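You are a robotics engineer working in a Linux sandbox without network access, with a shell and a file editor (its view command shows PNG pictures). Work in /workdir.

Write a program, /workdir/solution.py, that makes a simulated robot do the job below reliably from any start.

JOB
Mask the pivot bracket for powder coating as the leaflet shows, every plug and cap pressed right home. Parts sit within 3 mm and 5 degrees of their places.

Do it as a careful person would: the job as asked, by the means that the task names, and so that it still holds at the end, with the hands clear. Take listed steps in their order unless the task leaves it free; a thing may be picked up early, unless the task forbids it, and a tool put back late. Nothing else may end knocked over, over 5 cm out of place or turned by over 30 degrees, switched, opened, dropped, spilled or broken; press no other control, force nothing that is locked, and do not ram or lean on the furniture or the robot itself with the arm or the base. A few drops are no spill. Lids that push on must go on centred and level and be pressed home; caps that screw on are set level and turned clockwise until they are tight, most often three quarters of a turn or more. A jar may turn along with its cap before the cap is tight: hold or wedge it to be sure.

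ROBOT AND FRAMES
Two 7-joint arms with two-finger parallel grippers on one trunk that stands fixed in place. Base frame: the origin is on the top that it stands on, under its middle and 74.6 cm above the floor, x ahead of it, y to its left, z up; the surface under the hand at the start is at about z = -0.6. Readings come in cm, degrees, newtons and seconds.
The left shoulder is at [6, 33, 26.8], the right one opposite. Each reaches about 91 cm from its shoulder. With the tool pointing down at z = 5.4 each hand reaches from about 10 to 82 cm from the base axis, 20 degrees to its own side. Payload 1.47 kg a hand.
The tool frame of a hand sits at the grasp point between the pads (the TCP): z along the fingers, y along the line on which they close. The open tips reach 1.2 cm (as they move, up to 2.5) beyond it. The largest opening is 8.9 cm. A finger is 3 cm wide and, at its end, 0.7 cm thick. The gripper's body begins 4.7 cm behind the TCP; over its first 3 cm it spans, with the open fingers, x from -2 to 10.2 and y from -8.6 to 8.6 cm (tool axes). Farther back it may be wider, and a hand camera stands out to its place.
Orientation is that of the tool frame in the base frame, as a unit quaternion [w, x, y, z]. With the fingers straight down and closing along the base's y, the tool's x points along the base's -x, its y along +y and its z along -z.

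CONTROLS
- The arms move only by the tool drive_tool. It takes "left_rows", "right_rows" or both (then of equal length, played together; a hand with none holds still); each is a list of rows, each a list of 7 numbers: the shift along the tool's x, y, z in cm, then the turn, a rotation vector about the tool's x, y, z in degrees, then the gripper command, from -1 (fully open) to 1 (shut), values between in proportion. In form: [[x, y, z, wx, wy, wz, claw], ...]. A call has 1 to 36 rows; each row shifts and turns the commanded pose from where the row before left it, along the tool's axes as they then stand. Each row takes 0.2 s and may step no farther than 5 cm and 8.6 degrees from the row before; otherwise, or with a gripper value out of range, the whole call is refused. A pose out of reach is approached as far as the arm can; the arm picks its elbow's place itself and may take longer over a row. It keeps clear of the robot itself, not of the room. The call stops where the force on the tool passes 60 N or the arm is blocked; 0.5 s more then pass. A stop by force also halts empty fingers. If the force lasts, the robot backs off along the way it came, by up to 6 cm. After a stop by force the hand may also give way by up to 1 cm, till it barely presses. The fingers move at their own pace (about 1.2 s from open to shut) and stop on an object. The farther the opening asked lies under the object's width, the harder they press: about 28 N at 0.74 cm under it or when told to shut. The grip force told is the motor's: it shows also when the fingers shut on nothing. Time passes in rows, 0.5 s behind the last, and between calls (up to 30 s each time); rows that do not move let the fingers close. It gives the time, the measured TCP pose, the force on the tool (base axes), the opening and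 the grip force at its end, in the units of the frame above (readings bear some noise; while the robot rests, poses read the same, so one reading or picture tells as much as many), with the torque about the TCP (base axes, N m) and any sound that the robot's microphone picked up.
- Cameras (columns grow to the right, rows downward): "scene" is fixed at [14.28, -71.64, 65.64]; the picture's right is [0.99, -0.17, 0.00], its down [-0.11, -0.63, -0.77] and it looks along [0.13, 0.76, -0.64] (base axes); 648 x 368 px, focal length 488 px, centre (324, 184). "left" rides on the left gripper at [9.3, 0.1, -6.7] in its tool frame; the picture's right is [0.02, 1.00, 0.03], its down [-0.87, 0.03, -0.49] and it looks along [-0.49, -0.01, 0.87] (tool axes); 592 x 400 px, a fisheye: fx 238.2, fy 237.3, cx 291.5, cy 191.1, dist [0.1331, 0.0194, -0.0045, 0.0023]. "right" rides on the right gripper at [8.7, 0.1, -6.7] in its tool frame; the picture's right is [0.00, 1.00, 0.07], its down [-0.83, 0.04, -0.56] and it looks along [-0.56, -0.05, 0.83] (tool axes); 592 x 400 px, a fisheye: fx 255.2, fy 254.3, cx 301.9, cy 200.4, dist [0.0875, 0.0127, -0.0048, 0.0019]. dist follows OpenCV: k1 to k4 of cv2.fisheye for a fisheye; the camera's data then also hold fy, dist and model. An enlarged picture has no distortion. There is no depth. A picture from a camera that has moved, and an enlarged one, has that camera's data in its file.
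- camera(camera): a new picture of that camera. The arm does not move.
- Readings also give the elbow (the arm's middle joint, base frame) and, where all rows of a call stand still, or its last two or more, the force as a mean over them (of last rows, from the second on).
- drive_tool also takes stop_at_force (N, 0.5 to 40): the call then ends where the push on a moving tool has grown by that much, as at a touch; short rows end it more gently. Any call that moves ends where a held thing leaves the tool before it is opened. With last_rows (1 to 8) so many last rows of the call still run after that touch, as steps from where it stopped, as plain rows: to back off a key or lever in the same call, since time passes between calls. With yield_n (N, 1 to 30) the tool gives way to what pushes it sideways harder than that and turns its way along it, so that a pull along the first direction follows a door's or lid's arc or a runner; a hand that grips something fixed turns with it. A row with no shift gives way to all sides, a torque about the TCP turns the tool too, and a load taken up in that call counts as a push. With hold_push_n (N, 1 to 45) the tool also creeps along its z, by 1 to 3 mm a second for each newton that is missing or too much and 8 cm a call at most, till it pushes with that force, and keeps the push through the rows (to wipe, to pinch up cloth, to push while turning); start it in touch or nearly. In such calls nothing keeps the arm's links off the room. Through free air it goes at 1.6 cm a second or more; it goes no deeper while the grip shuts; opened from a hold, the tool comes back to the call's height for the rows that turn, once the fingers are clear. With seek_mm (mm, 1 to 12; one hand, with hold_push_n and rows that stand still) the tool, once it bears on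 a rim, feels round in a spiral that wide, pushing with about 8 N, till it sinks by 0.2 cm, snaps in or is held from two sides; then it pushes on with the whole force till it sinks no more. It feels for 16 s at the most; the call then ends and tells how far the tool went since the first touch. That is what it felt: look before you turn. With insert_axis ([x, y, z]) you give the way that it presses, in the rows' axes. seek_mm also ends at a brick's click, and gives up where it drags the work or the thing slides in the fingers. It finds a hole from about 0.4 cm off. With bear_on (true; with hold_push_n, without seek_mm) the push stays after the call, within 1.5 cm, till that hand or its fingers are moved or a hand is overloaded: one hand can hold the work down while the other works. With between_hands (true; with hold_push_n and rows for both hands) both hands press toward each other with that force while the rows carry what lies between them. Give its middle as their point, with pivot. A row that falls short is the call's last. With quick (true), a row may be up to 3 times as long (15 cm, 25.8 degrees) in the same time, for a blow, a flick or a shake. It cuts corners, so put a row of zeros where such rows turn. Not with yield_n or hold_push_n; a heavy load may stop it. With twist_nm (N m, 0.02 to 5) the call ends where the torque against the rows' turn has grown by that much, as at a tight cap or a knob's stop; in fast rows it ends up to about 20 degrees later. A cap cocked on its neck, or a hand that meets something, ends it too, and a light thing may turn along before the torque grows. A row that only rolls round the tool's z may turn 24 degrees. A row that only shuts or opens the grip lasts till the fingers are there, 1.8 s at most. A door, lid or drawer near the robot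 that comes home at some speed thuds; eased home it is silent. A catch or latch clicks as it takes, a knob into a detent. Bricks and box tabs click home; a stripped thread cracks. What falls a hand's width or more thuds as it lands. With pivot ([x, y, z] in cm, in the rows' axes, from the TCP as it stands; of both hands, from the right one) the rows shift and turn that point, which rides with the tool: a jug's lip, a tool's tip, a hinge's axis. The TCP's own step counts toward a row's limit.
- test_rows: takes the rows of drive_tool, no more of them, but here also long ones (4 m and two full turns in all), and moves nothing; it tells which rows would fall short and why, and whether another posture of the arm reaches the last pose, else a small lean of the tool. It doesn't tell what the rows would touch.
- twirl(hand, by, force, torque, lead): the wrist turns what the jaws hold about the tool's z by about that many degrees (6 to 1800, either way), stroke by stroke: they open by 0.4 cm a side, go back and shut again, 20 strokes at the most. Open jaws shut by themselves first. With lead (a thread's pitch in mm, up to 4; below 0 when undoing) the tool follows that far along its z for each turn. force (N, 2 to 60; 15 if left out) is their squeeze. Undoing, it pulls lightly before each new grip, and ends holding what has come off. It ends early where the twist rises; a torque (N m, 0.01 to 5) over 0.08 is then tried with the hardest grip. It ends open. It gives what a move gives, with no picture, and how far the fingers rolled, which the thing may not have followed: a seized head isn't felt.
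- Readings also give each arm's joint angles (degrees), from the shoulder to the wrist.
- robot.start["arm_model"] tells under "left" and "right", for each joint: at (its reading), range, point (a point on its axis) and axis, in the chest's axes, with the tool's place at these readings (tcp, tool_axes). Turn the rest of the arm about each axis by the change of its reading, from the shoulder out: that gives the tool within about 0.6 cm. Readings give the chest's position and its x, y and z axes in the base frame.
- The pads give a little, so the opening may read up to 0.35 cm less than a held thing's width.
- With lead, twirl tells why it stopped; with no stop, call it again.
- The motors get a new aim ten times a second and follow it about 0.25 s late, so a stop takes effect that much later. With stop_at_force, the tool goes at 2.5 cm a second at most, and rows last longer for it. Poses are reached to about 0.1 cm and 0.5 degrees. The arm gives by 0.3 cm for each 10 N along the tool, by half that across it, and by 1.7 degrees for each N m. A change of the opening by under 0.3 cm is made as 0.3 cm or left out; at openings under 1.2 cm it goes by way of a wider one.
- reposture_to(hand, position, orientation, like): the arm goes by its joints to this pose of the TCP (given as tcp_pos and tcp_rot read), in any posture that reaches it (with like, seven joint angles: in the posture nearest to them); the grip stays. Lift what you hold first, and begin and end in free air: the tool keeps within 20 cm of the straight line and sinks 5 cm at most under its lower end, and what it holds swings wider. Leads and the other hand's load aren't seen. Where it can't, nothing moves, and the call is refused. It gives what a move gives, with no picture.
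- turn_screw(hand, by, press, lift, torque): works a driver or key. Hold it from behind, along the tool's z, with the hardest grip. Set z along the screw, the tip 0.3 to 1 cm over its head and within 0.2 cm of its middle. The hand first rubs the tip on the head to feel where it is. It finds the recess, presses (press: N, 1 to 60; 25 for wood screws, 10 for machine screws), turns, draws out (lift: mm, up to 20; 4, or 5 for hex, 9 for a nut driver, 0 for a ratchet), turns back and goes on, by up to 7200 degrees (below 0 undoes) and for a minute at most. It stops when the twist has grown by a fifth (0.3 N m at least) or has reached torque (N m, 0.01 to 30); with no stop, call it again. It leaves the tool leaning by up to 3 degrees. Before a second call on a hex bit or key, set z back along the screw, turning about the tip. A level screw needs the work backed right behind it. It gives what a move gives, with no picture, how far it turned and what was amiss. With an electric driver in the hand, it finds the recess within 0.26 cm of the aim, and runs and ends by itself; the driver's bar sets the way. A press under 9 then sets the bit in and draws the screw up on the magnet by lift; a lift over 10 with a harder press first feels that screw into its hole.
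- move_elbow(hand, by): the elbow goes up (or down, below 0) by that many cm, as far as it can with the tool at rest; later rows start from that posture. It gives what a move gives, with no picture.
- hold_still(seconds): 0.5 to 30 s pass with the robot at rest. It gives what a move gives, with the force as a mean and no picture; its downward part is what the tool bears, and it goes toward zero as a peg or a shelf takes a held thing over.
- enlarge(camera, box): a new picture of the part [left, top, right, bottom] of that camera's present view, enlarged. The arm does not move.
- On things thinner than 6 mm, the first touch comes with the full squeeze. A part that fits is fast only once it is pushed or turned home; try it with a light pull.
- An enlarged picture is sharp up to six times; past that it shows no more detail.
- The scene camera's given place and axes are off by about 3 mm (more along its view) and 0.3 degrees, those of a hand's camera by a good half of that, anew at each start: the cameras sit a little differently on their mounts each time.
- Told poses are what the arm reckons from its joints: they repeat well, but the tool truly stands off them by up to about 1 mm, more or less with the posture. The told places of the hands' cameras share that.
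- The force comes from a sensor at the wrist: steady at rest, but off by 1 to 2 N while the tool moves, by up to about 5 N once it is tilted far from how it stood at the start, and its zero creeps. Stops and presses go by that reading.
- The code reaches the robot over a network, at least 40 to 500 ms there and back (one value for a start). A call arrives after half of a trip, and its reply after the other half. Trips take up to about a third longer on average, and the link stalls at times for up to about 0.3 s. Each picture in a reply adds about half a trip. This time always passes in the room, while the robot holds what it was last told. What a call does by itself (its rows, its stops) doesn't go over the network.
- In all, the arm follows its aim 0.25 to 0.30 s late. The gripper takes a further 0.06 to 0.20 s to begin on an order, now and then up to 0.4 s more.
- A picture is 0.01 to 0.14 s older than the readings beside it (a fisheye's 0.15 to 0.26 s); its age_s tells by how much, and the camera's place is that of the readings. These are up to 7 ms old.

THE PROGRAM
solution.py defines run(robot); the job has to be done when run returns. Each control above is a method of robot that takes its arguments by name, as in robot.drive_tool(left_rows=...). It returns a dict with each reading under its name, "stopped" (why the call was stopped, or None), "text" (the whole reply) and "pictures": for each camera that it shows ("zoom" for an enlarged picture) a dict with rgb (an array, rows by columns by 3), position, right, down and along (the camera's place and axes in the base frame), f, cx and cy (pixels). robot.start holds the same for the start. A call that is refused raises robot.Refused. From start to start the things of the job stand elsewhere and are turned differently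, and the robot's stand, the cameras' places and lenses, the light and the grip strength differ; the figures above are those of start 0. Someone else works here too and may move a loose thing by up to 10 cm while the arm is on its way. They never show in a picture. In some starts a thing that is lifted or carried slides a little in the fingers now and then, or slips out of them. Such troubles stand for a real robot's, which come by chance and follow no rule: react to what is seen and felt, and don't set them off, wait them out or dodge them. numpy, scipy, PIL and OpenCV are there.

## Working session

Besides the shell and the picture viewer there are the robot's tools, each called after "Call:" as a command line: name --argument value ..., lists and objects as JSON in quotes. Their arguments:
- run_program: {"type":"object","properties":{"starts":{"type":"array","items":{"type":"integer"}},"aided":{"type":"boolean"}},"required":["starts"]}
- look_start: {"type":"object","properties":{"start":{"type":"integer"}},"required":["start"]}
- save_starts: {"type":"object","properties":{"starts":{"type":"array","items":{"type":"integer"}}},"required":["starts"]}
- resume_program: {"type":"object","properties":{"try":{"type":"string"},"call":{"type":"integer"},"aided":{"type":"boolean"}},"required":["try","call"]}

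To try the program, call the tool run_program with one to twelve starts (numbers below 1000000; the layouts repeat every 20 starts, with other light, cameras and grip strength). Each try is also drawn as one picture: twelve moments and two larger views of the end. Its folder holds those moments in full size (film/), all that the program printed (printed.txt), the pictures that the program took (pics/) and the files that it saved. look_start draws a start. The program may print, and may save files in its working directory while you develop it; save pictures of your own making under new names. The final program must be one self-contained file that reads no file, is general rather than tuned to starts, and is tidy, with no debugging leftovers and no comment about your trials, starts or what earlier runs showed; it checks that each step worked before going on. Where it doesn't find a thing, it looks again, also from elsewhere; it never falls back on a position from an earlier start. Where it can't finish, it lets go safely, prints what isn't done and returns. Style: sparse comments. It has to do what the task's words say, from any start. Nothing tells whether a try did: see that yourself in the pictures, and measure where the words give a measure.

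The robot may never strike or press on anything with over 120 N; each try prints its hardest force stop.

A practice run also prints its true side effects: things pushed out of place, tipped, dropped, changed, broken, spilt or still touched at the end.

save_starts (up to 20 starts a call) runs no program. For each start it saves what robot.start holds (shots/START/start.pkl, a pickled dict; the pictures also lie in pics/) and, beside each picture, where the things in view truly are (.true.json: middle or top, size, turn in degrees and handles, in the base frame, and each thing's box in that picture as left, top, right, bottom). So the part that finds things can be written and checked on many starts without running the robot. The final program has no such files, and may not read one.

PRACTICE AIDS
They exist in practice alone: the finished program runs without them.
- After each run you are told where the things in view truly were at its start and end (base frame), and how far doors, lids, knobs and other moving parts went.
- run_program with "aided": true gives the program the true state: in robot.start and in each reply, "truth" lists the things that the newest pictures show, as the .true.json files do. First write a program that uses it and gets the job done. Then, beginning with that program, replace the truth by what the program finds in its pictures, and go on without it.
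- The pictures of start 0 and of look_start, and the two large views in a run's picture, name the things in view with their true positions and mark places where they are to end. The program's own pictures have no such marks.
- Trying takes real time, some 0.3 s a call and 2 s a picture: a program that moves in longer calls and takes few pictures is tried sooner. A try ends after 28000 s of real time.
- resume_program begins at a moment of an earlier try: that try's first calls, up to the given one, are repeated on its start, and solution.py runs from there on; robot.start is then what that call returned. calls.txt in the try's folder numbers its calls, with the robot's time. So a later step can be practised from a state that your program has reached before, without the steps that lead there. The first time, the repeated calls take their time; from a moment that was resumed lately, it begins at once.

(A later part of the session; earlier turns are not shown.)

```bash
cd /workdir && cat src/e_plan.py dev/exp.py
```

```text
HOVER = 1.2


def skin(low, high, spacing):
    """Points on the faces of a box."""
    axes = [np.linspace(a, b, int((b - a) / spacing) + 2) for a, b in zip(low, high)]
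    points = np.stack(np.meshgrid(*axes), -1).reshape(-1, 3)
    return points[((points == low) | (points == high)).any(1)]


class Hand:
    """Points on the fingers, as they sweep from an opening to a width, and on the hand behind them."""

    def __init__(self, width, opening):
        def rim(half, tip, sides):
            corners = [(-half, 0, -1.5), (-half, 0, tip), (half, 0, tip), (half, 0, -1.5)]
            return [np.r_[joined(outline(corners, 0.4))[0], corners] + k * y * Y for y in sides for k in (1, -1)]

        self.width, self.opening, out = width, opening, opening / 2
        self.fingers = np.vstack(rim(PAD, TIP, np.linspace(width / 2, out + 0.6, 3)) + rim(0.8, 1.75, [out + 1.3]))
        self.body = np.vstack([skin((-1.6, -out - 1.9, -3), (1.6, out + 1.9, -1.3), 1.5),
                               skin((-1.6, -out - 5, -6), (1.6, out + 5, -3.6), 2.5),
                               skin((-2.6, -5, -9), (3.2, 5, -4.7), 2.5), skin((-4, -5, -28), (4, 5, -9), 4.5),
                               skin((-5.7, -2.5, -12), (-3, 2.5, -8), 3), skin((7.5, -1.4, -7), (10.4, 1.4, -5.3), 2),
                               skin((3, -1.4, -11), (11.6, 1.4, -7.3), 2)])

    def risk(self, bench, tcps, axes, skip=None):
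        """The cost of coming near things at each of some TCP places; infinite where it would touch."""
        grounds, others = bench.grounds(), bench.obstacles(skip)
        tips = tcps[:, None] + self.fingers @ axes.T
        room = np.minimum(clearance(tips + 0.45 * Z, grounds), clearance(tips, others))
        room[clearance(tips, grounds) < 0.04] = 0
        free = room > 0.1
        if free.any():
            room[free] = np.minimum(room[free], clearance(tcps[free, None] + self.body @ axes.T, grounds + others) - 0.6)
        return np.where(room > 0.1, 6 * np.maximum(1 - room / 0.55, 0) ** 2, np.inf)


def side_grips(part, yaw, tilt):
    """TCP places, as shifts along the yaw and upward, at which the pads take a part's barrel; and their costs."""
    kind, axes = part.kind, tool_axes(yaw, tilt)
    lowest = (np.array([[PAD, 0, TIP], [-PAD, 0, TIP]]) @ axes.T)[:, 2].min()
    heights = np.arange(0.06, 3.2, 0.15) - lowest - kind.reach(part.axis, -Z)
    shifts = np.stack(np.meshgrid(np.arange(-4, 4.01, 0.2), heights), -1).reshape(-1, 2)
    axis = part.axis @ axes
    back = (part.at(0) - part.centre - shifts @ [level(yaw), Z]) @ axes

    def depth(offsets):
        points = back[:, None] + offsets
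        return np.minimum(PAD - np.abs(points[..., 0]), TIP - points[..., 2])

    barrel = depth(np.linspace(0.2, kind.held, 40)[:, None] * axis) - 0.05
    contact = (barrel > 0).mean(1) * (kind.held - 0.2)
    chord = np.linspace(-1, 1, 15)[:, None] * np.sqrt(kind.widest ** 2 - kind.radius ** 2) * np.cross(Y, axis)
    cover = PAD * abs(axis[0]) + TIP * axis[2] - back @ axis
    cost = (4 * np.maximum(1.5 - contact, 0) ** 2 + np.maximum(1.0 - barrel.max(1), 0)
            + 2 * np.maximum(cover - 2 * kind.half + (0.9 if kind.is_plug else 0), 0) + 0.02 * np.abs(back[:, 0]))
    good = np.flatnonzero((contact > 0.7) & (barrel.max(1) > 0.2) & (depth(kind.held * axis + chord).max(1) < -0.12))
    good = good[np.argsort(cost[good])]
    return shifts[good], cost[good]


def end_grips(part, yaw, tilt):
    """Likewise for taking a lying part by its two ends."""
    axes = tool_axes(yaw, tilt)
    lowest = (np.array([[PAD, 0, TIP], [-PAD, 0, TIP]]) @ axes.T)[:, 2].min()
    shifts = np.c_[np.arange(-3, 3.01, 0.2), np.full(31, 0.06 - lowest - part.kind.reach(part.axis, -Z))]
    middle = -(shifts @ [level(yaw), Z]) @ axes
    depth = np.minimum(PAD - np.abs(middle[:, 0]), TIP - middle[:, 2])
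    cost = 2 * np.maximum(0.8 - depth, 0) + 0.1 * np.abs(middle[:, 0])
    good = np.flatnonzero(depth > 0.3)
    good = good[np.argsort(cost[good])]
    return shifts[good], cost[good]


def lean_of(held):
    """The angle of a held part's axis from the fingers' direction toward the camera side."""
    return float(np.degrees(np.arctan2(held.axis[0], held.axis[2])))


def attitudes(held, axis):
    """The yaws and tilts at which a held part points along an axis."""
    if abs(held.axis[1]) > 0.7:
        found = [(heading(axis) + 90 * np.sign(held.axis[1]), tilt) for tilt in (0, -15, 15, -30)] * int(abs(axis[2]) < 0.5)
    elif abs(axis[2]) > 0.97:
        found = [(yaw, -lean_of(held)) for yaw in range(0, 360, 15)]
    else:
        found = [(heading(axis), between(axis, -Z) - lean_of(held)), (heading(axis) + 180, -between(axis, -Z) - lean_of(held))]
    return [(yaw, tilt) for yaw, tilt in found if -47 < tilt < 66]


def tilt_cost(tilt):
    return (tilt / 55) ** 2 if tilt > 0 else (tilt / 36) ** 2 + (tilt / 44) ** 8


class Planner:
    """Chooses how an arm takes a part and how it sets it on a seat or lays it down."""

    def __init__(self, arm, bench):
        self.arm, self.bench, self.known = arm, bench, {}

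    def route(self, tcp, yaw, tilt):
        """The lowest way to a pose that clears everything, with room for a part in the fingers."""
        hand = Hand(0, max(self.arm.opening, 3))
        points = np.vstack([hand.fingers[::6], hand.body, skin((-3.5, -1.5, 2), (3.5, 1.5, 4.3), 1.5)])
        solids = self.bench.grounds() + self.bench.obstacles()
        best = None
        for over in self.bench.table + np.array([11, 14, 17, 20, 26, 34]):
            poses = self.arm.route(tcp, yaw, tilt, over)
            crossing = self.arm.path(poses[:-1], 2, 10)[len(self.arm.path(poses[:1], 2, 10)) - 1:]
            room = min(clearance(p[:3] + points @ tool_axes(*p[3:]).T, solids) for p in crossing)
            if best is None or room > best[0] + 0.1:
                best = room, poses
            if room > 1.5:
                break
        return best[1]

    def reaches(self, tcp, yaw, tilt):
        key = tuple(np.rint(np.r_[tcp / 2, wrap(yaw), tilt]))
            yaw = self.arm.unwound(tcp, yaw)
            self.known[key] = self.arm.posture(tcp, yaw, tilt)[1] > 4 and self.arm.can(self.route(tcp, yaw, tilt))

    def seat_goals(self, kind):
        frame = self.bench.bracket
        return [(0.7 * seat.rank + 0.5 * seat.misses, seat.part(frame, seat.entry), seat)
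                for seat in self.bench.seats if seat.kind is kind and not seat.filled]

    def free_goals(self, part):
        """Poses on the bare table from which a part is easy to take again."""
        bench, arm, kind = self.bench, self.arm, part.kind
        spots = np.array([(x, y, bench.table + 0.5) for x in range(16, 56, 2) for y in range(-52, 53, 2)], float)
        solids = bench.grounds()[1:] + bench.obstacles(part)
        room = np.min([solid(spots) for solid in solids], 0)
        reach = np.linalg.norm((spots - arm.shoulder)[:, :2], axis=1)
        cost = np.abs(reach - 40) / 8 + np.linalg.norm(spots - part.centre, axis=1) / 40 + np.maximum(8 - room, 0) / 2
        hand, goals, used = Hand(0, 6), [], []
        for k in np.argsort(cost):
            spot = spots[k] - 0.5 * Z
            if len(used) == 3 or room[k] < 4 or any(np.linalg.norm(spot - u) < 8 for u in used):
                continue
            for aside in (0, 40, -40, 80, -80):
                yaw = arm.bearing(spot) + aside
                again = (spot + 4 * Z, yaw + 100, 0) if kind is BLUE and not part.upright else (spot + 3.5 * Z - 2 * level(yaw), yaw, 55)
                if hand.risk(bench, again[0][None], tool_axes(*again[1:]), part)[0] > 0 or arm.posture(*again)[1] < 8:
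                    continue
                used += [] if used and used[-1] is spot else [spot]
                lying = turn(Z * (yaw - 80 * (kind is BLUE))) @ turn(-Y * kind.rests[0]) @ X
                for axis in [lying] + [-Z] * (kind is not RED):
                    goals.append((0.2 * cost[k] + abs(aside) / 200, Part(kind, spot + (kind.reach(axis, -Z) + 0.1) * Z, axis), None))
        return goals

    def placing(self, held, goals, bound=np.inf, part=None):
        """The cheapest (cost, seat, pose) that brings a held part to one of the goals, if any."""
        width = 2 * (held.kind.half if abs(held.axis[1]) > 0.7 else held.kind.radius)
        hand, best = Hand(width, width + 0.7), None
        liked = self.bench.bracket.yaw - self.arm.sign * 130
        options = [(cost + tilt_cost(tilt) + 0.3 * (wrap(yaw - liked) / 90) ** 2 * (seat is not None), yaw, tilt, goal, seat)
                   for cost, goal, seat in goals for yaw, tilt in attitudes(held, goal.axis)]
        for cost, yaw, tilt, goal, seat in sorted(options, key=lambda o: o[0]):
            if cost >= bound:
                break
            axes = tool_axes(yaw, tilt)
            tcp = goal.nose - axes @ held.nose
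            cost += hand.risk(self.bench, tcp[None], axes, seat or part)[0]
            if cost < bound and seat and not goal.upright:
                cost += hand.risk(self.bench, tcp[None] - (HOVER + seat.entry) * goal.axis, axes, seat)[0]
            if cost < bound and self.reaches(tcp, yaw, tilt):
                bound, best = cost, (cost, seat, (tcp, yaw, tilt))
        return best

    def picks(self, part, goals):
        """The hand's attitudes for taking a part, each with its own cost and the least of placing it."""
        if part.upright:
            ways = [(yaw, side_grips) for yaw in range(0, 360, 15)]
        else:
            ways = [(heading(part.axis) + k * 90, end_grips if k % 2 else side_grips) for k in range(4)]
        for yaw, grips in ways:
            aside = wrap(yaw - self.arm.bearing(part.centre)) * self.arm.sign
            for tilt in (-40, -35, -30, -20, -10, 0, 10, 20, 30, 45, 50, 55, 60):
                held = part.in_tool(part.centre, tool_axes(yaw, tilt))
                later = [cost + tilt_cost(t) for cost, goal, _ in goals for _, t in attitudes(held, goal.axis)[:2]]
                if later:
                    cost = tilt_cost(tilt) + 0.15 * ((aside + 70) / 90) ** 2 + 1.0 * (grips is end_grips)
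                    yield cost, min(later), yaw, tilt, grips

    def plan(self, part, goals, bound):
        """The cheapest (cost, hand, pose) for taking a part to one of the goals, if any is under a bound."""
        best, hopeless = None, set()
        for own, later, yaw, tilt, grips in sorted(self.picks(part, goals), key=lambda p: p[0] + p[1]):
            if own + later >= bound:
                break
            shifts, costs = grips(part, yaw, tilt)
            keep = np.flatnonzero(own + later + costs < bound)[:80]
            if not len(keep):
                continue
            axes, tcps = tool_axes(yaw, tilt), part.centre + shifts[keep] @ [level(yaw), Z]
            if self.arm.posture(tcps[0], self.arm.unwound(tcps[0], yaw), tilt)[1] < 4:
                continue
            width = 2 * (part.kind.half if grips is end_grips else part.kind.radius)
            options = []
            for play, extra in ((0.9, 0), (0.5, 0.8)):
                if not options or min(o[0] for o in options) > own + costs[0] + extra:
                    hand = Hand(width, width + play)
                    totals = own + extra + costs[keep] + hand.risk(self.bench, tcps, axes, part)
                    options += [(total, hand, tcp) for total, tcp in zip(totals, tcps)]
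            for cost, hand, tcp in sorted(options, key=lambda o: o[0])[:4]:
                held = part.in_tool(tcp, axes)
                key = tuple(np.round(np.r_[held.centre, held.axis], 1))
                if cost + later >= bound or key in hopeless or not self.reaches(tcp, yaw, tilt):
                    continue
                placed = self.placing(held, goals, bound - cost, part)
                if placed:
                    best = cost + placed[0], hand, (tcp, yaw, tilt)
                    bound = best[0] - 0.15
                else:
                    hopeless.add(key)
        return best




import pickle,time,traceback,functools
np.set_printoptions(suppress=True,linewidth=250,precision=2)
_run=run
def run(robot):
    F=open('out.txt','w');G={'t':0,'job':None,'truth':{}}
    def P(*a): print('%4.0f'%G['t'],*a,file=F,flush=True)
    def fmt(x):
        if isinstance(x,Part): return f"<{x.kind.name} {x.centre} tilt {between(x.axis,-Z):.0f} h {heading(x.axis):.0f} s{x.score:.2f}>"
        if isinstance(x,Seat): return f"<{x.name} {x.local.centre[:2]}>"
        if isinstance(x,Frame): return f"<F {x.origin} {x.yaw:.1f}>"
        if isinstance(x,Hand): return f"<H {x.width:.1f} {x.opening:.1f}>"
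        if isinstance(x,Kind): return x.name
        if isinstance(x,(tuple,list)): return '('+' '.join(fmt(y) for y in x)+')'
        if isinstance(x,float): return '%.2f'%x
        return str(x)
    def tr(c,kind):
        T=[t for t in G.get('last',[]) if t['name']==kind.name.replace(' ',' masking ')]
        if not T: return ''
        t=min(T,key=lambda t:np.linalg.norm(t['centre']-c));return f"true-est {t['centre']-c} tilt {t['tilt']}"
    def hook(cls,name,after=None,before=None):
        f=getattr(cls,name)
        def g(self,*a,**k):
            if cls is Job: G['job']=self
            b=before(self,*a) if before else None;t0=time.process_time()
            try: r=f(self,*a,**k)
            except Miss as e:
                if not hasattr(e,'told'): e.told=1;P('MISS in',name,':',e,'|',self.arm.tcp,self.arm.yaw,self.arm.tilt,self.arm.joints,self.arm.opening,self.arm.squeeze,[f.name for f in traceback.extract_tb(e.__traceback__) if f.name!='g'])
                raise
            if after: after(self,r,b,time.process_time()-t0,*a)
            return r
        setattr(cls,name,g)
    def rd(self,r,b,dt,reply):
        G['t']=reply['clock'];G['last']=reply.get('truth',[])
        h=[l for l in reply['text'].split('\n') if l.startswith('heard')]
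        st=reply.get('stopped')
        if h or (st and 'as was asked' not in st): P('   !',h,(st or '')[:90],'F',self.force)
        if 'trace' in G: G['trace'].append((self.tcp,self.force))
    hook(Arm,'read',rd)
    def pb(self,*a): G['trace']=[]
    def pa(self,r,b,dt,goal,way,force,bias):
        T=G.pop('trace');flat=np.eye(3)-np.outer(way,way)
        if T: P('  push',force,r,' '.join('%.2f/%.0f'%((goal-p)@way,-(f-bias)@way) for p,f in T if -(f-bias)@way>1.5 or p is T[-1][0]),'lat',(flat@(self.tcp-goal))@self.axes,'%.0fN'%np.linalg.norm(flat@(self.force-bias)))
    hook(Arm,'push',pa,pb)
    hook(Job,'calibrate_hand',lambda s,r,b,dt,f:P('cal',fmt(s.frames[s.arm]),s.arm.mount))
    hook(Job,'take_stock',lambda s,r,b,dt,f:P('stock',fmt(list(s.bench.boards.values())),fmt(s.bench.leaflet),fmt(s.bench.tub),[sum(p.kind is k for p in s.bench.parts) for k in KINDS],'%.0fs'%dt))
    hook(Job,'look_closely',lambda s,r,b,dt,spot:P(' looked',s.arm.side,[sum(p.kind is k for p in s.bench.parts) for k in KINDS],'%.0fs'%dt))
    hook(Planner,'plan',lambda s,r,b,dt,part,goals,bound:P(' plan','seat' if goals and goals[0][2] else 'free',fmt(part),tr(part.centre,part.kind),'->',fmt(r),'%.0fs'%dt))
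    hook(Job,'pick',lambda s,r,b,dt,*a:P(' picked',s.held.centre,'lean %.0f'%lean_of(s.held),'w',s.arm.opening,s.arm.squeeze,tr(s.held.carried(s.arm.tcp,s.arm.axes).centre,s.held.kind)))
    hook(Job,'inspect',lambda s,r,b,dt,seat:P(' inspect',fmt(seat),'yaw %.0f tilt %.0f'%(s.arm.yaw,s.arm.tilt),'dheld',s.held.centre-b.centre,'dlean %.1f s%.2f'%(lean_of(s.held)-lean_of(b),s.held.score),'dframe',(r[0].origin-s.bench.bracket.origin)@s.arm.axes,'w',s.arm.opening,s.arm.squeeze,tr(s.held.carried(s.arm.tcp,s.arm.axes).centre,s.held.kind)),lambda s,seat:s.held)
    hook(Job,'seated',lambda s,r,b,dt,seat,f:P(' seated',r and f"{(r.centre-seat.part(f).centre)@f.axes} {between(r.axis,seat.part(f).axis):.0f} s{r.score:.2f}",tr(seat.part(f).centre,seat.kind)))
    hook(Job,'press',lambda s,r,b,dt,seat,f,sn:P(' PRESSED',fmt(seat),tr(seat.part(f).centre,seat.kind)))
    hook(Job,'lay_down',lambda s,r,b,dt:P(' laid',fmt(s.bench.parts[-1])))
    hook(Job,'insert');hook(Job,'go');hook(Job,'rest');hook(Job,'survey',None,lambda s,n:P('SURVEY',n))
    hook(Job,'fit_one',None,lambda s,p:P('FIT',fmt(p)))
    try: _run(robot)
    finally:
        j=G['job']
        if j and j.bench: P('END',sum(s.pressed for s in j.bench.seats),fmt(list(j.frames.values())),'cpu %.0f'%time.process_time())
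```

```bash
cd /workdir && sed -n '131,400p' runs/014_start4/out.txt | cut -c1-230 | head -130
```

```text
 677   push 17 False 1.14/8 1.14/17 1.14/24 lat [0.04 0.05 0.  ] 2N
 679  inspect <stud [-4.8  5. ]> yaw 135 tilt 0 dheld [ 0.04 -0.    0.05] dlean -1.3 s0.42 dframe [-0.04 -0.04 -0.  ] w 1.29 14.9 true-est [ 0.02 -0.01 -0.  ] tilt 0
 684   push 17 False 1.08/8 1.07/22 lat [-0.1   0.07 -0.  ] 9N
 686  inspect <stud [-4.8  5. ]> yaw 135 tilt 0 dheld [0.01 0.01 0.02] dlean -1.2 s0.56 dframe [-0.05 -0.05 -0.  ] w 1.29 15.1 true-est [ 0.03 -0.05  0.02] tilt 0
 691   push 17 False 1.07/8 1.06/23 lat [-0.03  0.04 -0.  ] 10N
 693  inspect <stud [-4.8  5. ]> yaw 135 tilt 0 dheld [-0.01 -0.02 -0.  ] dlean -0.5 s0.54 dframe [-0.05 -0.06 -0.  ] w 1.29 14.2 true-est [-0.01 -0.01  0.01] tilt 0
 696  inspect <stud [-4.8  5. ]> yaw 135 tilt 4 dheld [-0.02  0.07 -0.02] dlean 0.3 s0.62 dframe [-0.06 -0.05 -0.  ] w 1.29 15.1 true-est [ 0.01 -0.04  0.06] tilt 4
 702   push 17 False 1.07/3 1.06/16 1.07/20 lat [-0.11  0.06 -0.01] 4N
 704 MISS in insert : the part does not go on | [31.15 -6.16  8.68] 135.0 4.44117772372218 [ -20.2  -11.6   66.4  148.1   24.7   38.9 -108.7] 1.29 14.3 ['insert']
 719  laid <thin cap [ 42.01 -52.04   1.26] tilt 0 h 62 s0.00>
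 719 FIT <thin cap [ 20.72 -48.17   3.01] tilt 0 h -100 s0.90>
 723  looked right [0, 0, 0, 3, 2] 1s
 723  plan seat <thin cap [ 20.6  -48.18   3.01] tilt 0 h -145 s0.93> true-est [-0.   -0.02 -0.01] tilt 0 -> (1.04 <H 1.3 2.2> ([ 20.6  -48.18   5.46] 75 10)) 1s
 739  picked [-0.37 -0.    2.43] lean -10 w 1.15 9.3 true-est [-0.   -0.18  0.02] tilt 0
 745  inspect <stud [ 0. -5.]> yaw 180 tilt 10 dheld [-0.12 -0.16 -0.11] dlean -0.2 s0.40 dframe [-0.   -0.09  0.01] w 1.15 10.1 true-est [ 0.04  0.14 -0.12] tilt 0
 752   push 17 False 1.21/5 1.20/15 1.20/19 lat [-0.08  0.01 -0.01] 2N
 754  inspect <stud [ 0. -5.]> yaw 180 tilt 10 dheld [-0.01  0.14 -0.01] dlean -0.4 s0.46 dframe [-0.05 -0.07 -0.  ] w 1.31 14.6 true-est [ 0.04 -0.01 -0.11] tilt 1
 762   push 17 False 0.67/2 0.44/5 0.05/3 -0.08/3 lat [-0.06 -0.04 -0.01] 4N
 767  seated [-0.02 -0.04  0.68] 0 s0.98 true-est [-0.04  0.03  0.89] tilt 1
 776    ! ['heard: snap']  F [-0.7  1.8 13.3]
 776   push 50 True 1.26/7 1.13/10 0.72/9 0.50/13 lat [ 0.01 -0.   -0.  ] 2N
 778  PRESSED <stud [ 0. -5.]> true-est [-0.14 -0.07 -0.01] tilt 0
 778 FIT <thin cap [ 42.59 -42.6    0.58] tilt 90 h -147 s0.64>
 784  looked right [0, 0, 0, 2, 2] 1s
 784  plan seat <thin cap [ 42.59 -42.57   0.58] tilt 90 h -147 s0.76> true-est [ 0.01 -0.03 -0.08] tilt 90 -> None 0s
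 784  plan free <thin cap [ 42.59 -42.57   0.58] tilt 90 h -147 s0.76> true-est [ 0.01 -0.03 -0.08] tilt 90 -> (0.69 <H 1.3 2.2> ([ 43.59 -41.92   2.37] 33.10 0)) 0s
 798  picked [-1.2  -0.    1.83] lean -90 w 1.15 8.4 true-est [-0.15 -0.07 -0.08] tilt 90
 810  laid <thin cap [ 52.01 -49.97   0.57] tilt 90 h -20 s0.00>
 810 FIT <thin cap [ 52.01 -49.97   0.57] tilt 90 h -20 s0.00>
 816  looked right [0, 0, 0, 2, 2] 1s
 816  plan seat <thin cap [ 52.31 -49.59   0.58] tilt 90 h -19 s0.68> true-est [-0.01 -0.01 -0.08] tilt 90 -> (3.58 <H 1.3 2.2> ([ 50.8  -49.07   2.51] -18.93 60)) 0s
 833  picked [-0.88 -0.    2.34] lean 30 w 1.15 8.8 true-est [ 0.03 -0.03  0.02] tilt 89
 839  inspect <stud [-4.8 -5. ]> yaw 135 tilt -30 dheld [-0.02 -0.1  -0.  ] dlean 0.4 s0.50 dframe [-0.03  0.01  0.01] w 1.15 8.4 true-est [ 0.06  0.09 -0.04] tilt 1
 847   push 17 False 1.12/6 1.08/13 0.42/6 0.03/5 lat [ 0.01 -0.15 -0.01] 3N
 852  seated [ 0.01 -0.02  0.91] 2 s0.96 true-est [-0.12 -0.02  1.08] tilt 1
 862    ! ['heard: snap']  F [ 1.1  0.7 18.6]
 862   push 50 True 1.35/5 1.21/11 1.09/18 1.04/25 0.47/18 lat [-0.02 -0.06 -0.  ] 1N
 864  PRESSED <stud [-4.8 -5. ]> true-est [-0.12 -0.02 -0.02] tilt 0
 864 FIT <thin cap [ 42.08 -51.94   1.21] tilt 0 h -175 s0.87>
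 871  looked right [0, 0, 0, 1, 2] 1s
 871  plan seat <thin cap [ 42.12 -52.     1.21] tilt 0 h -10 s0.86> true-est [-0.02  0.1  -0.01] tilt 0 -> (1.20 <H 1.3 2.2> ([ 42.12 -52.     2.82] 45 0)) 0s
 886  picked [-0.06 -0.    1.59] lean 0 w 1.15 8.6 true-est [-0.06  0.05  0.03] tilt 0
 891  inspect <stud [-4.8  5. ]> yaw 135 tilt -0 dheld [-0.03 -0.1  -0.02] dlean -0.2 s0.45 dframe [-0.05 -0.02 -0.  ] w 1.15 8.3 true-est [0.07 0.03 0.01] tilt 0
 897   push 17 False 1.11/4 1.11/12 1.11/20 lat [-0.01  0.06  0.  ] 1N
 900  inspect <stud [-4.8  5. ]> yaw 135 tilt -0 dheld [0.01 0.16 0.01] dlean -0.7 s0.51 dframe [-0.06 -0.03 -0.  ] w 1.31 14.4 true-est [-0.12 -0.03 -0.01] tilt 0
 906   push 17 False 1.09/3 1.09/13 1.09/21 lat [-0.    0.01  0.  ] 2N
 908  inspect <stud [-4.8  5. ]> yaw 135 tilt -0 dheld [-0.  0.  0.] dlean -0.6 s0.53 dframe [-0.06 -0.03 -0.  ] w 1.31 14.8 true-est [-0.07 -0.03  0.07] tilt 0
 914   push 17 False 1.10/5 1.10/12 1.10/21 lat [-0.03  0.01 -0.  ] 4N
 916  inspect <stud [-4.8  5. ]> yaw 135 tilt -0 dheld [ 0.01 -0.04  0.02] dlean -1.4 s0.59 dframe [-0.07 -0.02 -0.  ] w 1.31 15.2 true-est [-0.02 -0.01  0.09] tilt 0
 922   push 17 False 1.05/5 1.05/12 1.05/21 lat [0.   0.01 0.  ] 2N
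 925  inspect <stud [-4.8  5. ]> yaw 135 tilt -0 dheld [0.   0.05 0.01] dlean -0.9 s0.66 dframe [-0.05  0.01 -0.  ] w 1.31 14.3 true-est [-0.12 -0.02  0.1 ] tilt 0
 931   push 17 False 1.06/5 1.06/12 1.05/22 lat [0.02 0.02 0.  ] 4N
 933 MISS in insert : the part does not go on | [31.18 -5.96  8.57] 135.00000000000003 -0.17046610880300517 [  73.    23.   -32.8  116.3 -162.6  -45.3   75.1] 1.31 14.5 ['insert']
 946  laid <thin cap [ 42.01 -50.     1.19] tilt 0 h 143 s0.00>
 946 FIT <thin cap [ 42.01 -50.     1.19] tilt 0 h 143 s0.00>
 950  looked right [0, 0, 0, 1, 2] 1s
 950  plan seat <thin cap [ 42.14 -49.92   1.21] tilt 0 h -72 s0.85> true-est [-0.04  0.02 -0.01] tilt 0 -> (1.70 <H 1.3 2.2> ([ 42.14 -49.92   2.82] 45 0)) 0s
 964  picked [-0.02 -0.    1.72] lean 0 w 1.15 9.8 true-est [0.01 0.06 0.07] tilt 0
 968  inspect <stud [-4.8  5. ]> yaw 135 tilt -0 dheld [ 0.01 -0.09  0.01] dlean -0.2 s0.46 dframe [-0.17  0.1  -0.01] w 1.15 9.8 true-est [-0.02  0.09  0.08] tilt 1
 975   push 17 False 1.04/5 1.04/14 1.04/20 lat [0.04 0.02 0.  ] 1N
 977  inspect <stud [-4.8  5. ]> yaw 135 tilt -0 dheld [0.02 0.16 0.02] dlean -1.4 s0.59 dframe [-0.07 -0.01 -0.  ] w 1.31 16.7 true-est [-0.13 -0.02  0.06] tilt 0
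 983   push 17 False 1.02/5 1.02/14 1.02/21 lat [-0.04  0.02  0.  ] 1N
 986  inspect <stud [-4.8  5. ]> yaw 135 tilt -0 dheld [ 0.   -0.01  0.01] dlean -0.9 s0.63 dframe [-0.08 -0.01 -0.  ] w 1.31 17.7 true-est [-0.11 -0.05  0.08] tilt 0
 992   push 17 False 1.00/5 1.00/14 0.99/20 lat [-0.04  0.02 -0.  ] 2N
 994  inspect <stud [-4.8  5. ]> yaw 135 tilt -0 dheld [0.01 0.01 0.02] dlean -0.7 s0.56 dframe [-0.06  0.01 -0.  ] w 1.31 16.4 true-est [-0.1   0.01  0.06] tilt 0
1000   push 17 False 0.98/5 0.98/12 0.98/21 lat [0.01 0.03 0.  ] 2N
1002  inspect <stud [-4.8  5. ]> yaw 135 tilt -0 dheld [-0.02 -0.03 -0.02] dlean -0.3 s0.58 dframe [-0.06  0.05 -0.  ] w 1.31 17.0 true-est [-0.14 -0.04  0.14] tilt 0
1008   push 17 False 1.01/5 1.01/14 1.01/20 lat [-0.01 -0.   -0.  ] 2N
1011 MISS in insert : the part does not go on | [31.11 -6.03  8.65] 135.0 -0.023705497805947096 [  70.8   22.3  -29.6  116.2 -165.   -45.1   77.2] 1.31 16.9 ['insert']
1025  laid <thin cap [ 42.06 -50.08   1.26] tilt 0 h -4 s0.00>
1025 FIT <thin cap [ 42.06 -50.08   1.26] tilt 0 h -4 s0.00>
1035 MISS in look_closely : there is no viewpoint | [32.39 37.8  32.34] -100.0 20 [ -10.9  -34.1  -10.7  131.7   11.4   91.7 -119.6] 0.0 22.7 ['look_closely']
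1038 FIT <thin cap [ 42.06 -50.08   1.26] tilt 0 h -4 s0.00>
1038 MISS in look_closely : there is no viewpoint | [32.25 37.91 36.36] -100.0 20 [  -9.8  -33.5  -11.3  124.7   11.4   97.8 -117.9] 2.99 0.1 ['look_closely']
1041 SURVEY 0
1054 stock (<F [21.5  11.69 -0.17] 5.1> <F [ 25.91 -42.41  -0.17] 258.2>) <F [ 51.51 -20.76  -0.17] -4.2> <F [64.16 38.34 -0.17] -15.0> [0, 0, 0, 1, 2] 10s
1054 SURVEY 1
1093 stock (<F [21.5  11.5  -0.12] 3.9> <F [ 26.   -42.59  -0.12] 258.2>) <F [ 51.32 -21.04  -0.12] -4.2> <F [63.97 38.34 -0.12] -15.0> [2, 0, 0, 1, 2] 18s
1093 SURVEY 2
1123 stock (<F [21.5  11.5  -0.17] 3.9> <F [ 25.81 -42.59  -0.17] 258.2>) <F [ 51.51 -20.95  -0.17] -4.5> <F [64.25 38.34 -0.17] -15.0> [0, 0, 0, 1, 2] 11s
1123 SURVEY 3
1162 stock (<F [21.59 11.88 -0.12] 4.5> <F [ 26.   -42.59  -0.12] 257.6>) <F [ 51.51 -20.86  -0.12] -4.5> <F [63.97 38.25 -0.12] -13.8> [1, 0, 0, 1, 2] 17s
1162 FIT <wide cap [ 27.92 -37.54   3.36] tilt 0 h 106 s0.99>
1185  looked right [1, 0, 0, 1, 2] 1s
1185  plan seat <wide cap [ 27.96 -37.6    3.31] tilt 0 h -120 s0.96> true-est [-0.06  0.1  -0.01] tilt 0 -> (0.14 <H 1.9 2.8> ([ 27.96 -37.6    5.91] 90 10)) 0s
1200  picked [-0.5  -0.    2.59] lean -10 w 1.61 6.0 true-est [0.04 0.07 0.02] tilt 0
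1206  inspect <pin [ 5.2 10.5]> yaw 135 tilt 10 dheld [ 0.02 -0.14  0.03] dlean 0.3 s0.46 dframe [-0.02  0.02 -0.01] w 1.61 5.8 true-est [0.06 0.06 0.02] tilt 0
1213   push 17 False 1.05/5 1.06/10 1.06/14 1.04/19 lat [0.02 0.02 0.  ] 3N
1216  inspect <pin [ 5.2 10.5]> yaw 135 tilt 10 dheld [-0.    0.14 -0.01] dlean -0.7 s0.62 dframe [-0.12 -0.03 -0.03] w 1.91 17.0 true-est [-0.04 -0.02  0.01] tilt 1
1224   push 17 False 1.05/2 1.05/11 1.05/15 0.28/4 -0.10/8 lat [-0.09 -0.05 -0.02] 3N
1228  seated [-0.05  0.05  1.78] 2 s0.94 true-est [-0.09  0.07  1.98] tilt 2
1240    ! ['heard: snap']  F [ 4.   1.7 11.5]
1240   push 50 True 2.24/6 1.71/3 1.52/6 1.47/11 1.33/17 0.88/11 0.59/11 lat [-0.09 -0.08 -0.  ] 4N
1241   push 12 False 0.46/18 lat [-0.08 -0.04 -0.  ] 1N
1243  PRESSED <pin [ 5.2 10.5]> true-est [-0.09 -0.03 -0.02] tilt 0
1243 FIT <wide cap [ 22.58 -37.42   3.31] tilt 0 h -100 s0.93>
1249  looked right [1, 0, 0, 1, 1] 1s
1249  plan seat <wide cap [ 22.58 -37.4    3.31] tilt 0 h -95 s0.91> true-est [ 0.02 -0.   -0.01] tilt 0 -> (0.38 <H 1.9 2.8> ([ 22.73 -37.98   5.77] 105 20)) 1s
1261 MISS in pick : the grip missed | [ 22.79 -37.96   5.85] 104.99999999999999 20 [ -24.2  -30.5   -8.6  175.1   12.1   50.5 -145.1] 2.83 0.1 ['pick']
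1264 FIT <wide cap [ 22.58 -37.4    3.31] tilt 0 h -95 s0.91>
1267  looked right [1, 0, 0, 1, 1] 1s
1267  plan seat <wide cap [ 22.65 -37.32   3.31] tilt 0 h -67 s0.94> true-est [-0.05 -0.08 -0.01] tilt 0 -> (0.33 <H 1.9 2.8> ([ 22.86 -38.09   5.62] 105 20)) 1s
1281  picked [-0.02  0.    2.4 ] lean -20 w 1.63 4.6 true-est [-0.01  0.02 -0.05] tilt 0
1284 MISS in inspect : the part has slipped | [ 42.32 -21.64  16.2 ] 135.00000000000003 20.166769729270623 [  -7.6   -2.8   15.9  130.8   18.4   65.9 -136.5] 1.63 4.5 ['inspect']
1286 FIT <wide cap [ 42.32 -21.66   0.83] tilt 90 h 0 s0.00>
1288    ! ['heard: thud']  F [0.7 0.1 0.2]
1290  looked right [1, 0, 0, 1, 1] 2s
1290 MISS in fit_one : the part is no longer there | [ 39.92 -18.89  16.46] 137.32527657989993 -5 [  -4.2  -18.2   28.4  145.     5.4   49.6 -117.7] 3.04 0.2 ['fit_one']
1294 FIT <wide cap [ 51.49 -20.48   0.88] tilt 90 h 176 s0.41>
1299  looked right [1, 0, 0, 1, 1] 1s
1299  plan seat <wide cap [ 50.12 -20.31   1.44] tilt 124 h 3 s0.89> true-est [-0.02  0.01 -0.04] tilt 123 -> None 0s
1299  plan free <wide cap [ 50.12 -20.31   1.44] tilt 124 h 3 s0.89> true-est [-0.02  0.01 -0.04] tilt 123 -> None 2s
1299 MISS in fit_one : the part cannot be taken from here | [ 52.73 -17.08  16.52] 75.37403893879204 -5 [  3.3  11.   18.1 114.1  -8.8  58.8 -49.3] 3.04 0.1 ['fit_one']
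1304 FIT <wide cap [ 50.12 -20.31   1.44] tilt 124 h 3 s0.89>
1307  looked right [1, 0, 1, 1, 1] 1s
1307  plan seat <wide cap [ 50.   -20.39   1.17] tilt 123 h 3 s0.51> true-est [0.1  0.09 0.23] tilt 123 -> None 0s
1307  plan free <wide cap [ 50.   -20.39   1.17] tilt 123 h 3 s0.51> true-est [0.1  0.09 0.23] tilt 123 -> None 1s
1307 MISS in fit_one : the part cannot be taken from here | [ 51.38 -16.98  17.14] 76.03039210952055 -5 [  2.8   8.2  19.  116.7  -7.7  58.7 -50.1] 3.04 0.0 ['fit_one']
1312 FIT <wide cap [ 50.   -20.39   1.17] tilt 123 h 3 s0.51>
1321  looked left [1, 0, 1, 1, 1] 1s
1321  plan seat <wide cap [ 50.24 -20.37   1.47] tilt 123 h 3 s0.88> true-est [-0.14  0.07 -0.07] tilt 123 -> None 0s
1321  plan free <wide cap [ 50.24 -20.37   1.47] tilt 123 h 3 s0.88> true-est [-0.14  0.07 -0.07] tilt 123 -> None 1s
1321 MISS in fit_one : the part cannot be taken from here | [ 48.1  -22.02  16.99] -140.51258991194445 -5 [ 46.8  54.5  17.5  46.2 -19.5  81.5 -80.2] 2.97 0.0 ['fit_one']
1327 FIT <wide cap [ 50.24 -20.37   1.47] tilt 123 h 3 s0.88>
1331  looked left [1, 0, 1, 1, 1] 1s
1331  plan seat <wide cap [ 50.3  -20.32   1.33] tilt 123 h 3 s0.92> true-est [-0.2   0.02  0.07] tilt 123 -> None 0s
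1331  plan free <wide cap [ 50.3  -20.32   1.33] tilt 123 h 3 s0.92> true-est [-0.2   0.02  0.07] tilt 123 -> None 1s
1331 MISS in fit_one : the part cannot be taken from here | [ 48.16 -22.16  17.2 ] -140.34625108533916 -5 [ 47.   55.5  18.   44.2 -20.   82.7 -80. ] 2.97 0.1 ['fit_one']
1335 FIT <wide cap [ 50.3  -20.32   1.33] tilt 123 h 3 s0.92>
1346  looked right [1, 0, 1, 1, 1] 1s
```

```bash
cd /workdir && grep -n "enlarge" runs/014_start4/calls.txt | awk '{print $0}' | cut -c1-80 | sed -n '108,140p'; ls runs/014_start4/pics | grep -v json | sed -n '108,175p' | tr '\n' ' '
```

```text
974:974 977.3 s enlarge
983:983 985.6 s enlarge
992:992 993.9 s enlarge
1001:1001 1002.2 s enlarge
1030:1030 1042.7 s enlarge
1031:1031 1042.8 s enlarge
1035:1035 1046.8 s enlarge
1036:1036 1046.8 s enlarge
1041:1041 1050.4 s enlarge
1042:1042 1050.5 s enlarge
1046:1046 1054.5 s enlarge
1047:1047 1054.6 s enlarge
1050:1050 1070.5 s enlarge
1051:1051 1070.6 s enlarge
1054:1054 1074.4 s enlarge
1055:1055 1074.5 s enlarge
1058:1058 1078.2 s enlarge
1059:1059 1078.3 s enlarge
1064:1064 1086.2 s enlarge
1065:1065 1086.3 s enlarge
1068:1068 1090.0 s enlarge
1069:1069 1090.1 s enlarge
1072:1072 1093.3 s enlarge
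1073:1073 1093.4 s enlarge
1076:1076 1113.8 s enlarge
1077:1077 1113.9 s enlarge
1080:1080 1116.3 s enlarge
1081:1081 1116.4 s enlarge
1086:1086 1120.3 s enlarge
1087:1087 1120.4 s enlarge
1090:1090 1123.6 s enlarge
1091:1091 1123.7 s enlarge
1095:1095 1140.9 s enlarge
1279_zoom.png 1293_zoom.png 1299_zoom.png 1303_zoom.png 1309_zoom.png 1313_zoom.png 1319_zoom.png 1323_zoom.png 132_zoom.png 1331_zoom.png 1335_zoom.png 1341_zoom.png 1345_zoom.png 1355_zoom.png 1359_zoom.png 1364_right.png 1365_zoom.png 1366_zoom.png 1368_right.png 1369_zoom.png 1370_zoom.png 1374_left.png 1375_zoom.png 1376_zoom.png 1378_left.png 1379_zoom.png 137_zoom.png 1380_zoom.png 1382_left.png 1383_zoom.png 1384_zoom.png 1386_left.png 1387_zoom.png 1388_zoom.png 1390_left.png 1391_zoom.png 1392_zoom.png 1396_right.png 1397_zoom.png 1398_zoom.png 1400_right.png 1401_zoom.png 1402_zoom.png 1404_right.png 1405_zoom.png 1406_zoom.png 1409_right.png 1410_zoom.png 1411_zoom.png 1413_right.png 1414_zoom.png 1415_zoom.png 1419_left.png 1420_zoom.png 1421_zoom.png 1423_left.png 1424_zoom.png 1425_zoom.png 1427_left.png 1428_zoom.png 1429_zoom.png 1431_left.png 1432_zoom.png 1433_zoom.png 1435_left.png 1436_zoom.png 1437_zoom.png 1442_right.png 
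```

```bash
cd /workdir && grep "enlarge" runs/014_start4/calls.txt | awk '($2>888&&$2<902)||($2>1204&&$2<1218)||($2>837&&$2<841)||($2>1283&&$2<1285)'; cat dev/mont.py | head -30
```

```text
835 839.2 s enlarge
886 891.2 s enlarge
895 899.6 s enlarge
1147 1205.8 s enlarge
1157 1215.7 s enlarge
1232 1284.0 s enlarge
import sys, numpy as np
from PIL import Image
def mont(out, files, cols, flip=False, size=None):
    ims=[Image.open(f).convert('RGB') if isinstance(f,str) else Image.fromarray(f) for f in files]
    if flip: ims=[i.rotate(180) for i in ims]
    if size: ims=[i.resize((size,int(size*i.height/i.width)),Image.LANCZOS) for i in ims]
    w=max(i.width for i in ims);h=max(i.height for i in ims)
    rows=(len(ims)+cols-1)//cols
    M=Image.new('RGB',(w*cols,h*rows))
    for k,i in enumerate(ims): M.paste(i,((k%cols)*w,(k//cols)*h))
    M.save(out)
if __name__=='__main__':
    a=sys.argv[1:]
    flip='-f' in a
    size=[int(x[2:]) for x in a if x.startswith('-s')]
    a=[x for x in a if not x.startswith('-')]
    mont(a[0],a[2:],int(a[1]),flip,size[0] if size else None)
```

```bash
cd /workdir && P=runs/014_start4/pics; python3 dev/mont.py /tmp/m.png 3 -s520 $P/835_zoom.png $P/886_zoom.png $P/895_zoom.png $P/1147_zoom.png $P/1157_zoom.png $P/1232_zoom.png
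```

```text
Traceback (most recent call last):
  File "/workdir/dev/mont.py", line 17, in <module>
    mont(a[0],a[2:],int(a[1]),flip,size[0] if size else None)
    ~~~~^^^^^^^^^^^^^^^^^^^^^^^^^^^^^^^^^^^^^^^^^^^^^^^^^^^^^
  File "/workdir/dev/mont.py", line 4, in mont
    ims=[Image.open(f).convert('RGB') if isinstance(f,str) else Image.fromarray(f) for f in files]
         ~~~~~~~~~~^^^
FileNotFoundError: [Errno 2] No such file or directory: 'runs/014_start4/pics/835_zoom.png'
```

View /tmp/m.png

```text
The path /tmp/m.png does not exist. Please provide a valid path.
```

```bash
cd /workdir && cat > dev/pic.py <<'EOF'
# usage: pic.py rundir t0 t1 [t0 t1 ...] -> prints picture files taken in these time spans
import sys,os,re
d=sys.argv[1]; ts=list(map(float,sys.argv[2:]))
calls=[l.split() for l in open(d+'/calls.txt') if re.match(r'\d+ ',l)]
pc=[(float(c[1]),c[3]) for c in calls if c[3] in('enlarge','camera')]
files=sorted([f for f in os.listdir(d+'/pics') if f.endswith('.png') and not f.startswith('000')],key=lambda f:int(f.split('_')[0]))
pc=pc[len(pc)-len(files):]
print(' '.join(d+'/pics/'+f for (t,k),f in zip(pc,files) if any(a<=t<=b for a,b in zip(ts[::2],ts[1::2]))))
EOF
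python3 dev/pic.py runs/014_start4 837 841 888 902 1204 1218 1283 1285; python3 dev/mont.py /tmp/m.png 3 -s520 $(python3 dev/pic.py runs/014_start4 837 841 888 902 1204 1218 1283 1285)
```

```text
runs/014_start4/pics/888_zoom.png runs/014_start4/pics/940_zoom.png runs/014_start4/pics/949_zoom.png runs/014_start4/pics/1206_zoom.png runs/014_start4/pics/1217_zoom.png runs/014_start4/pics/1293_zoom.png
```

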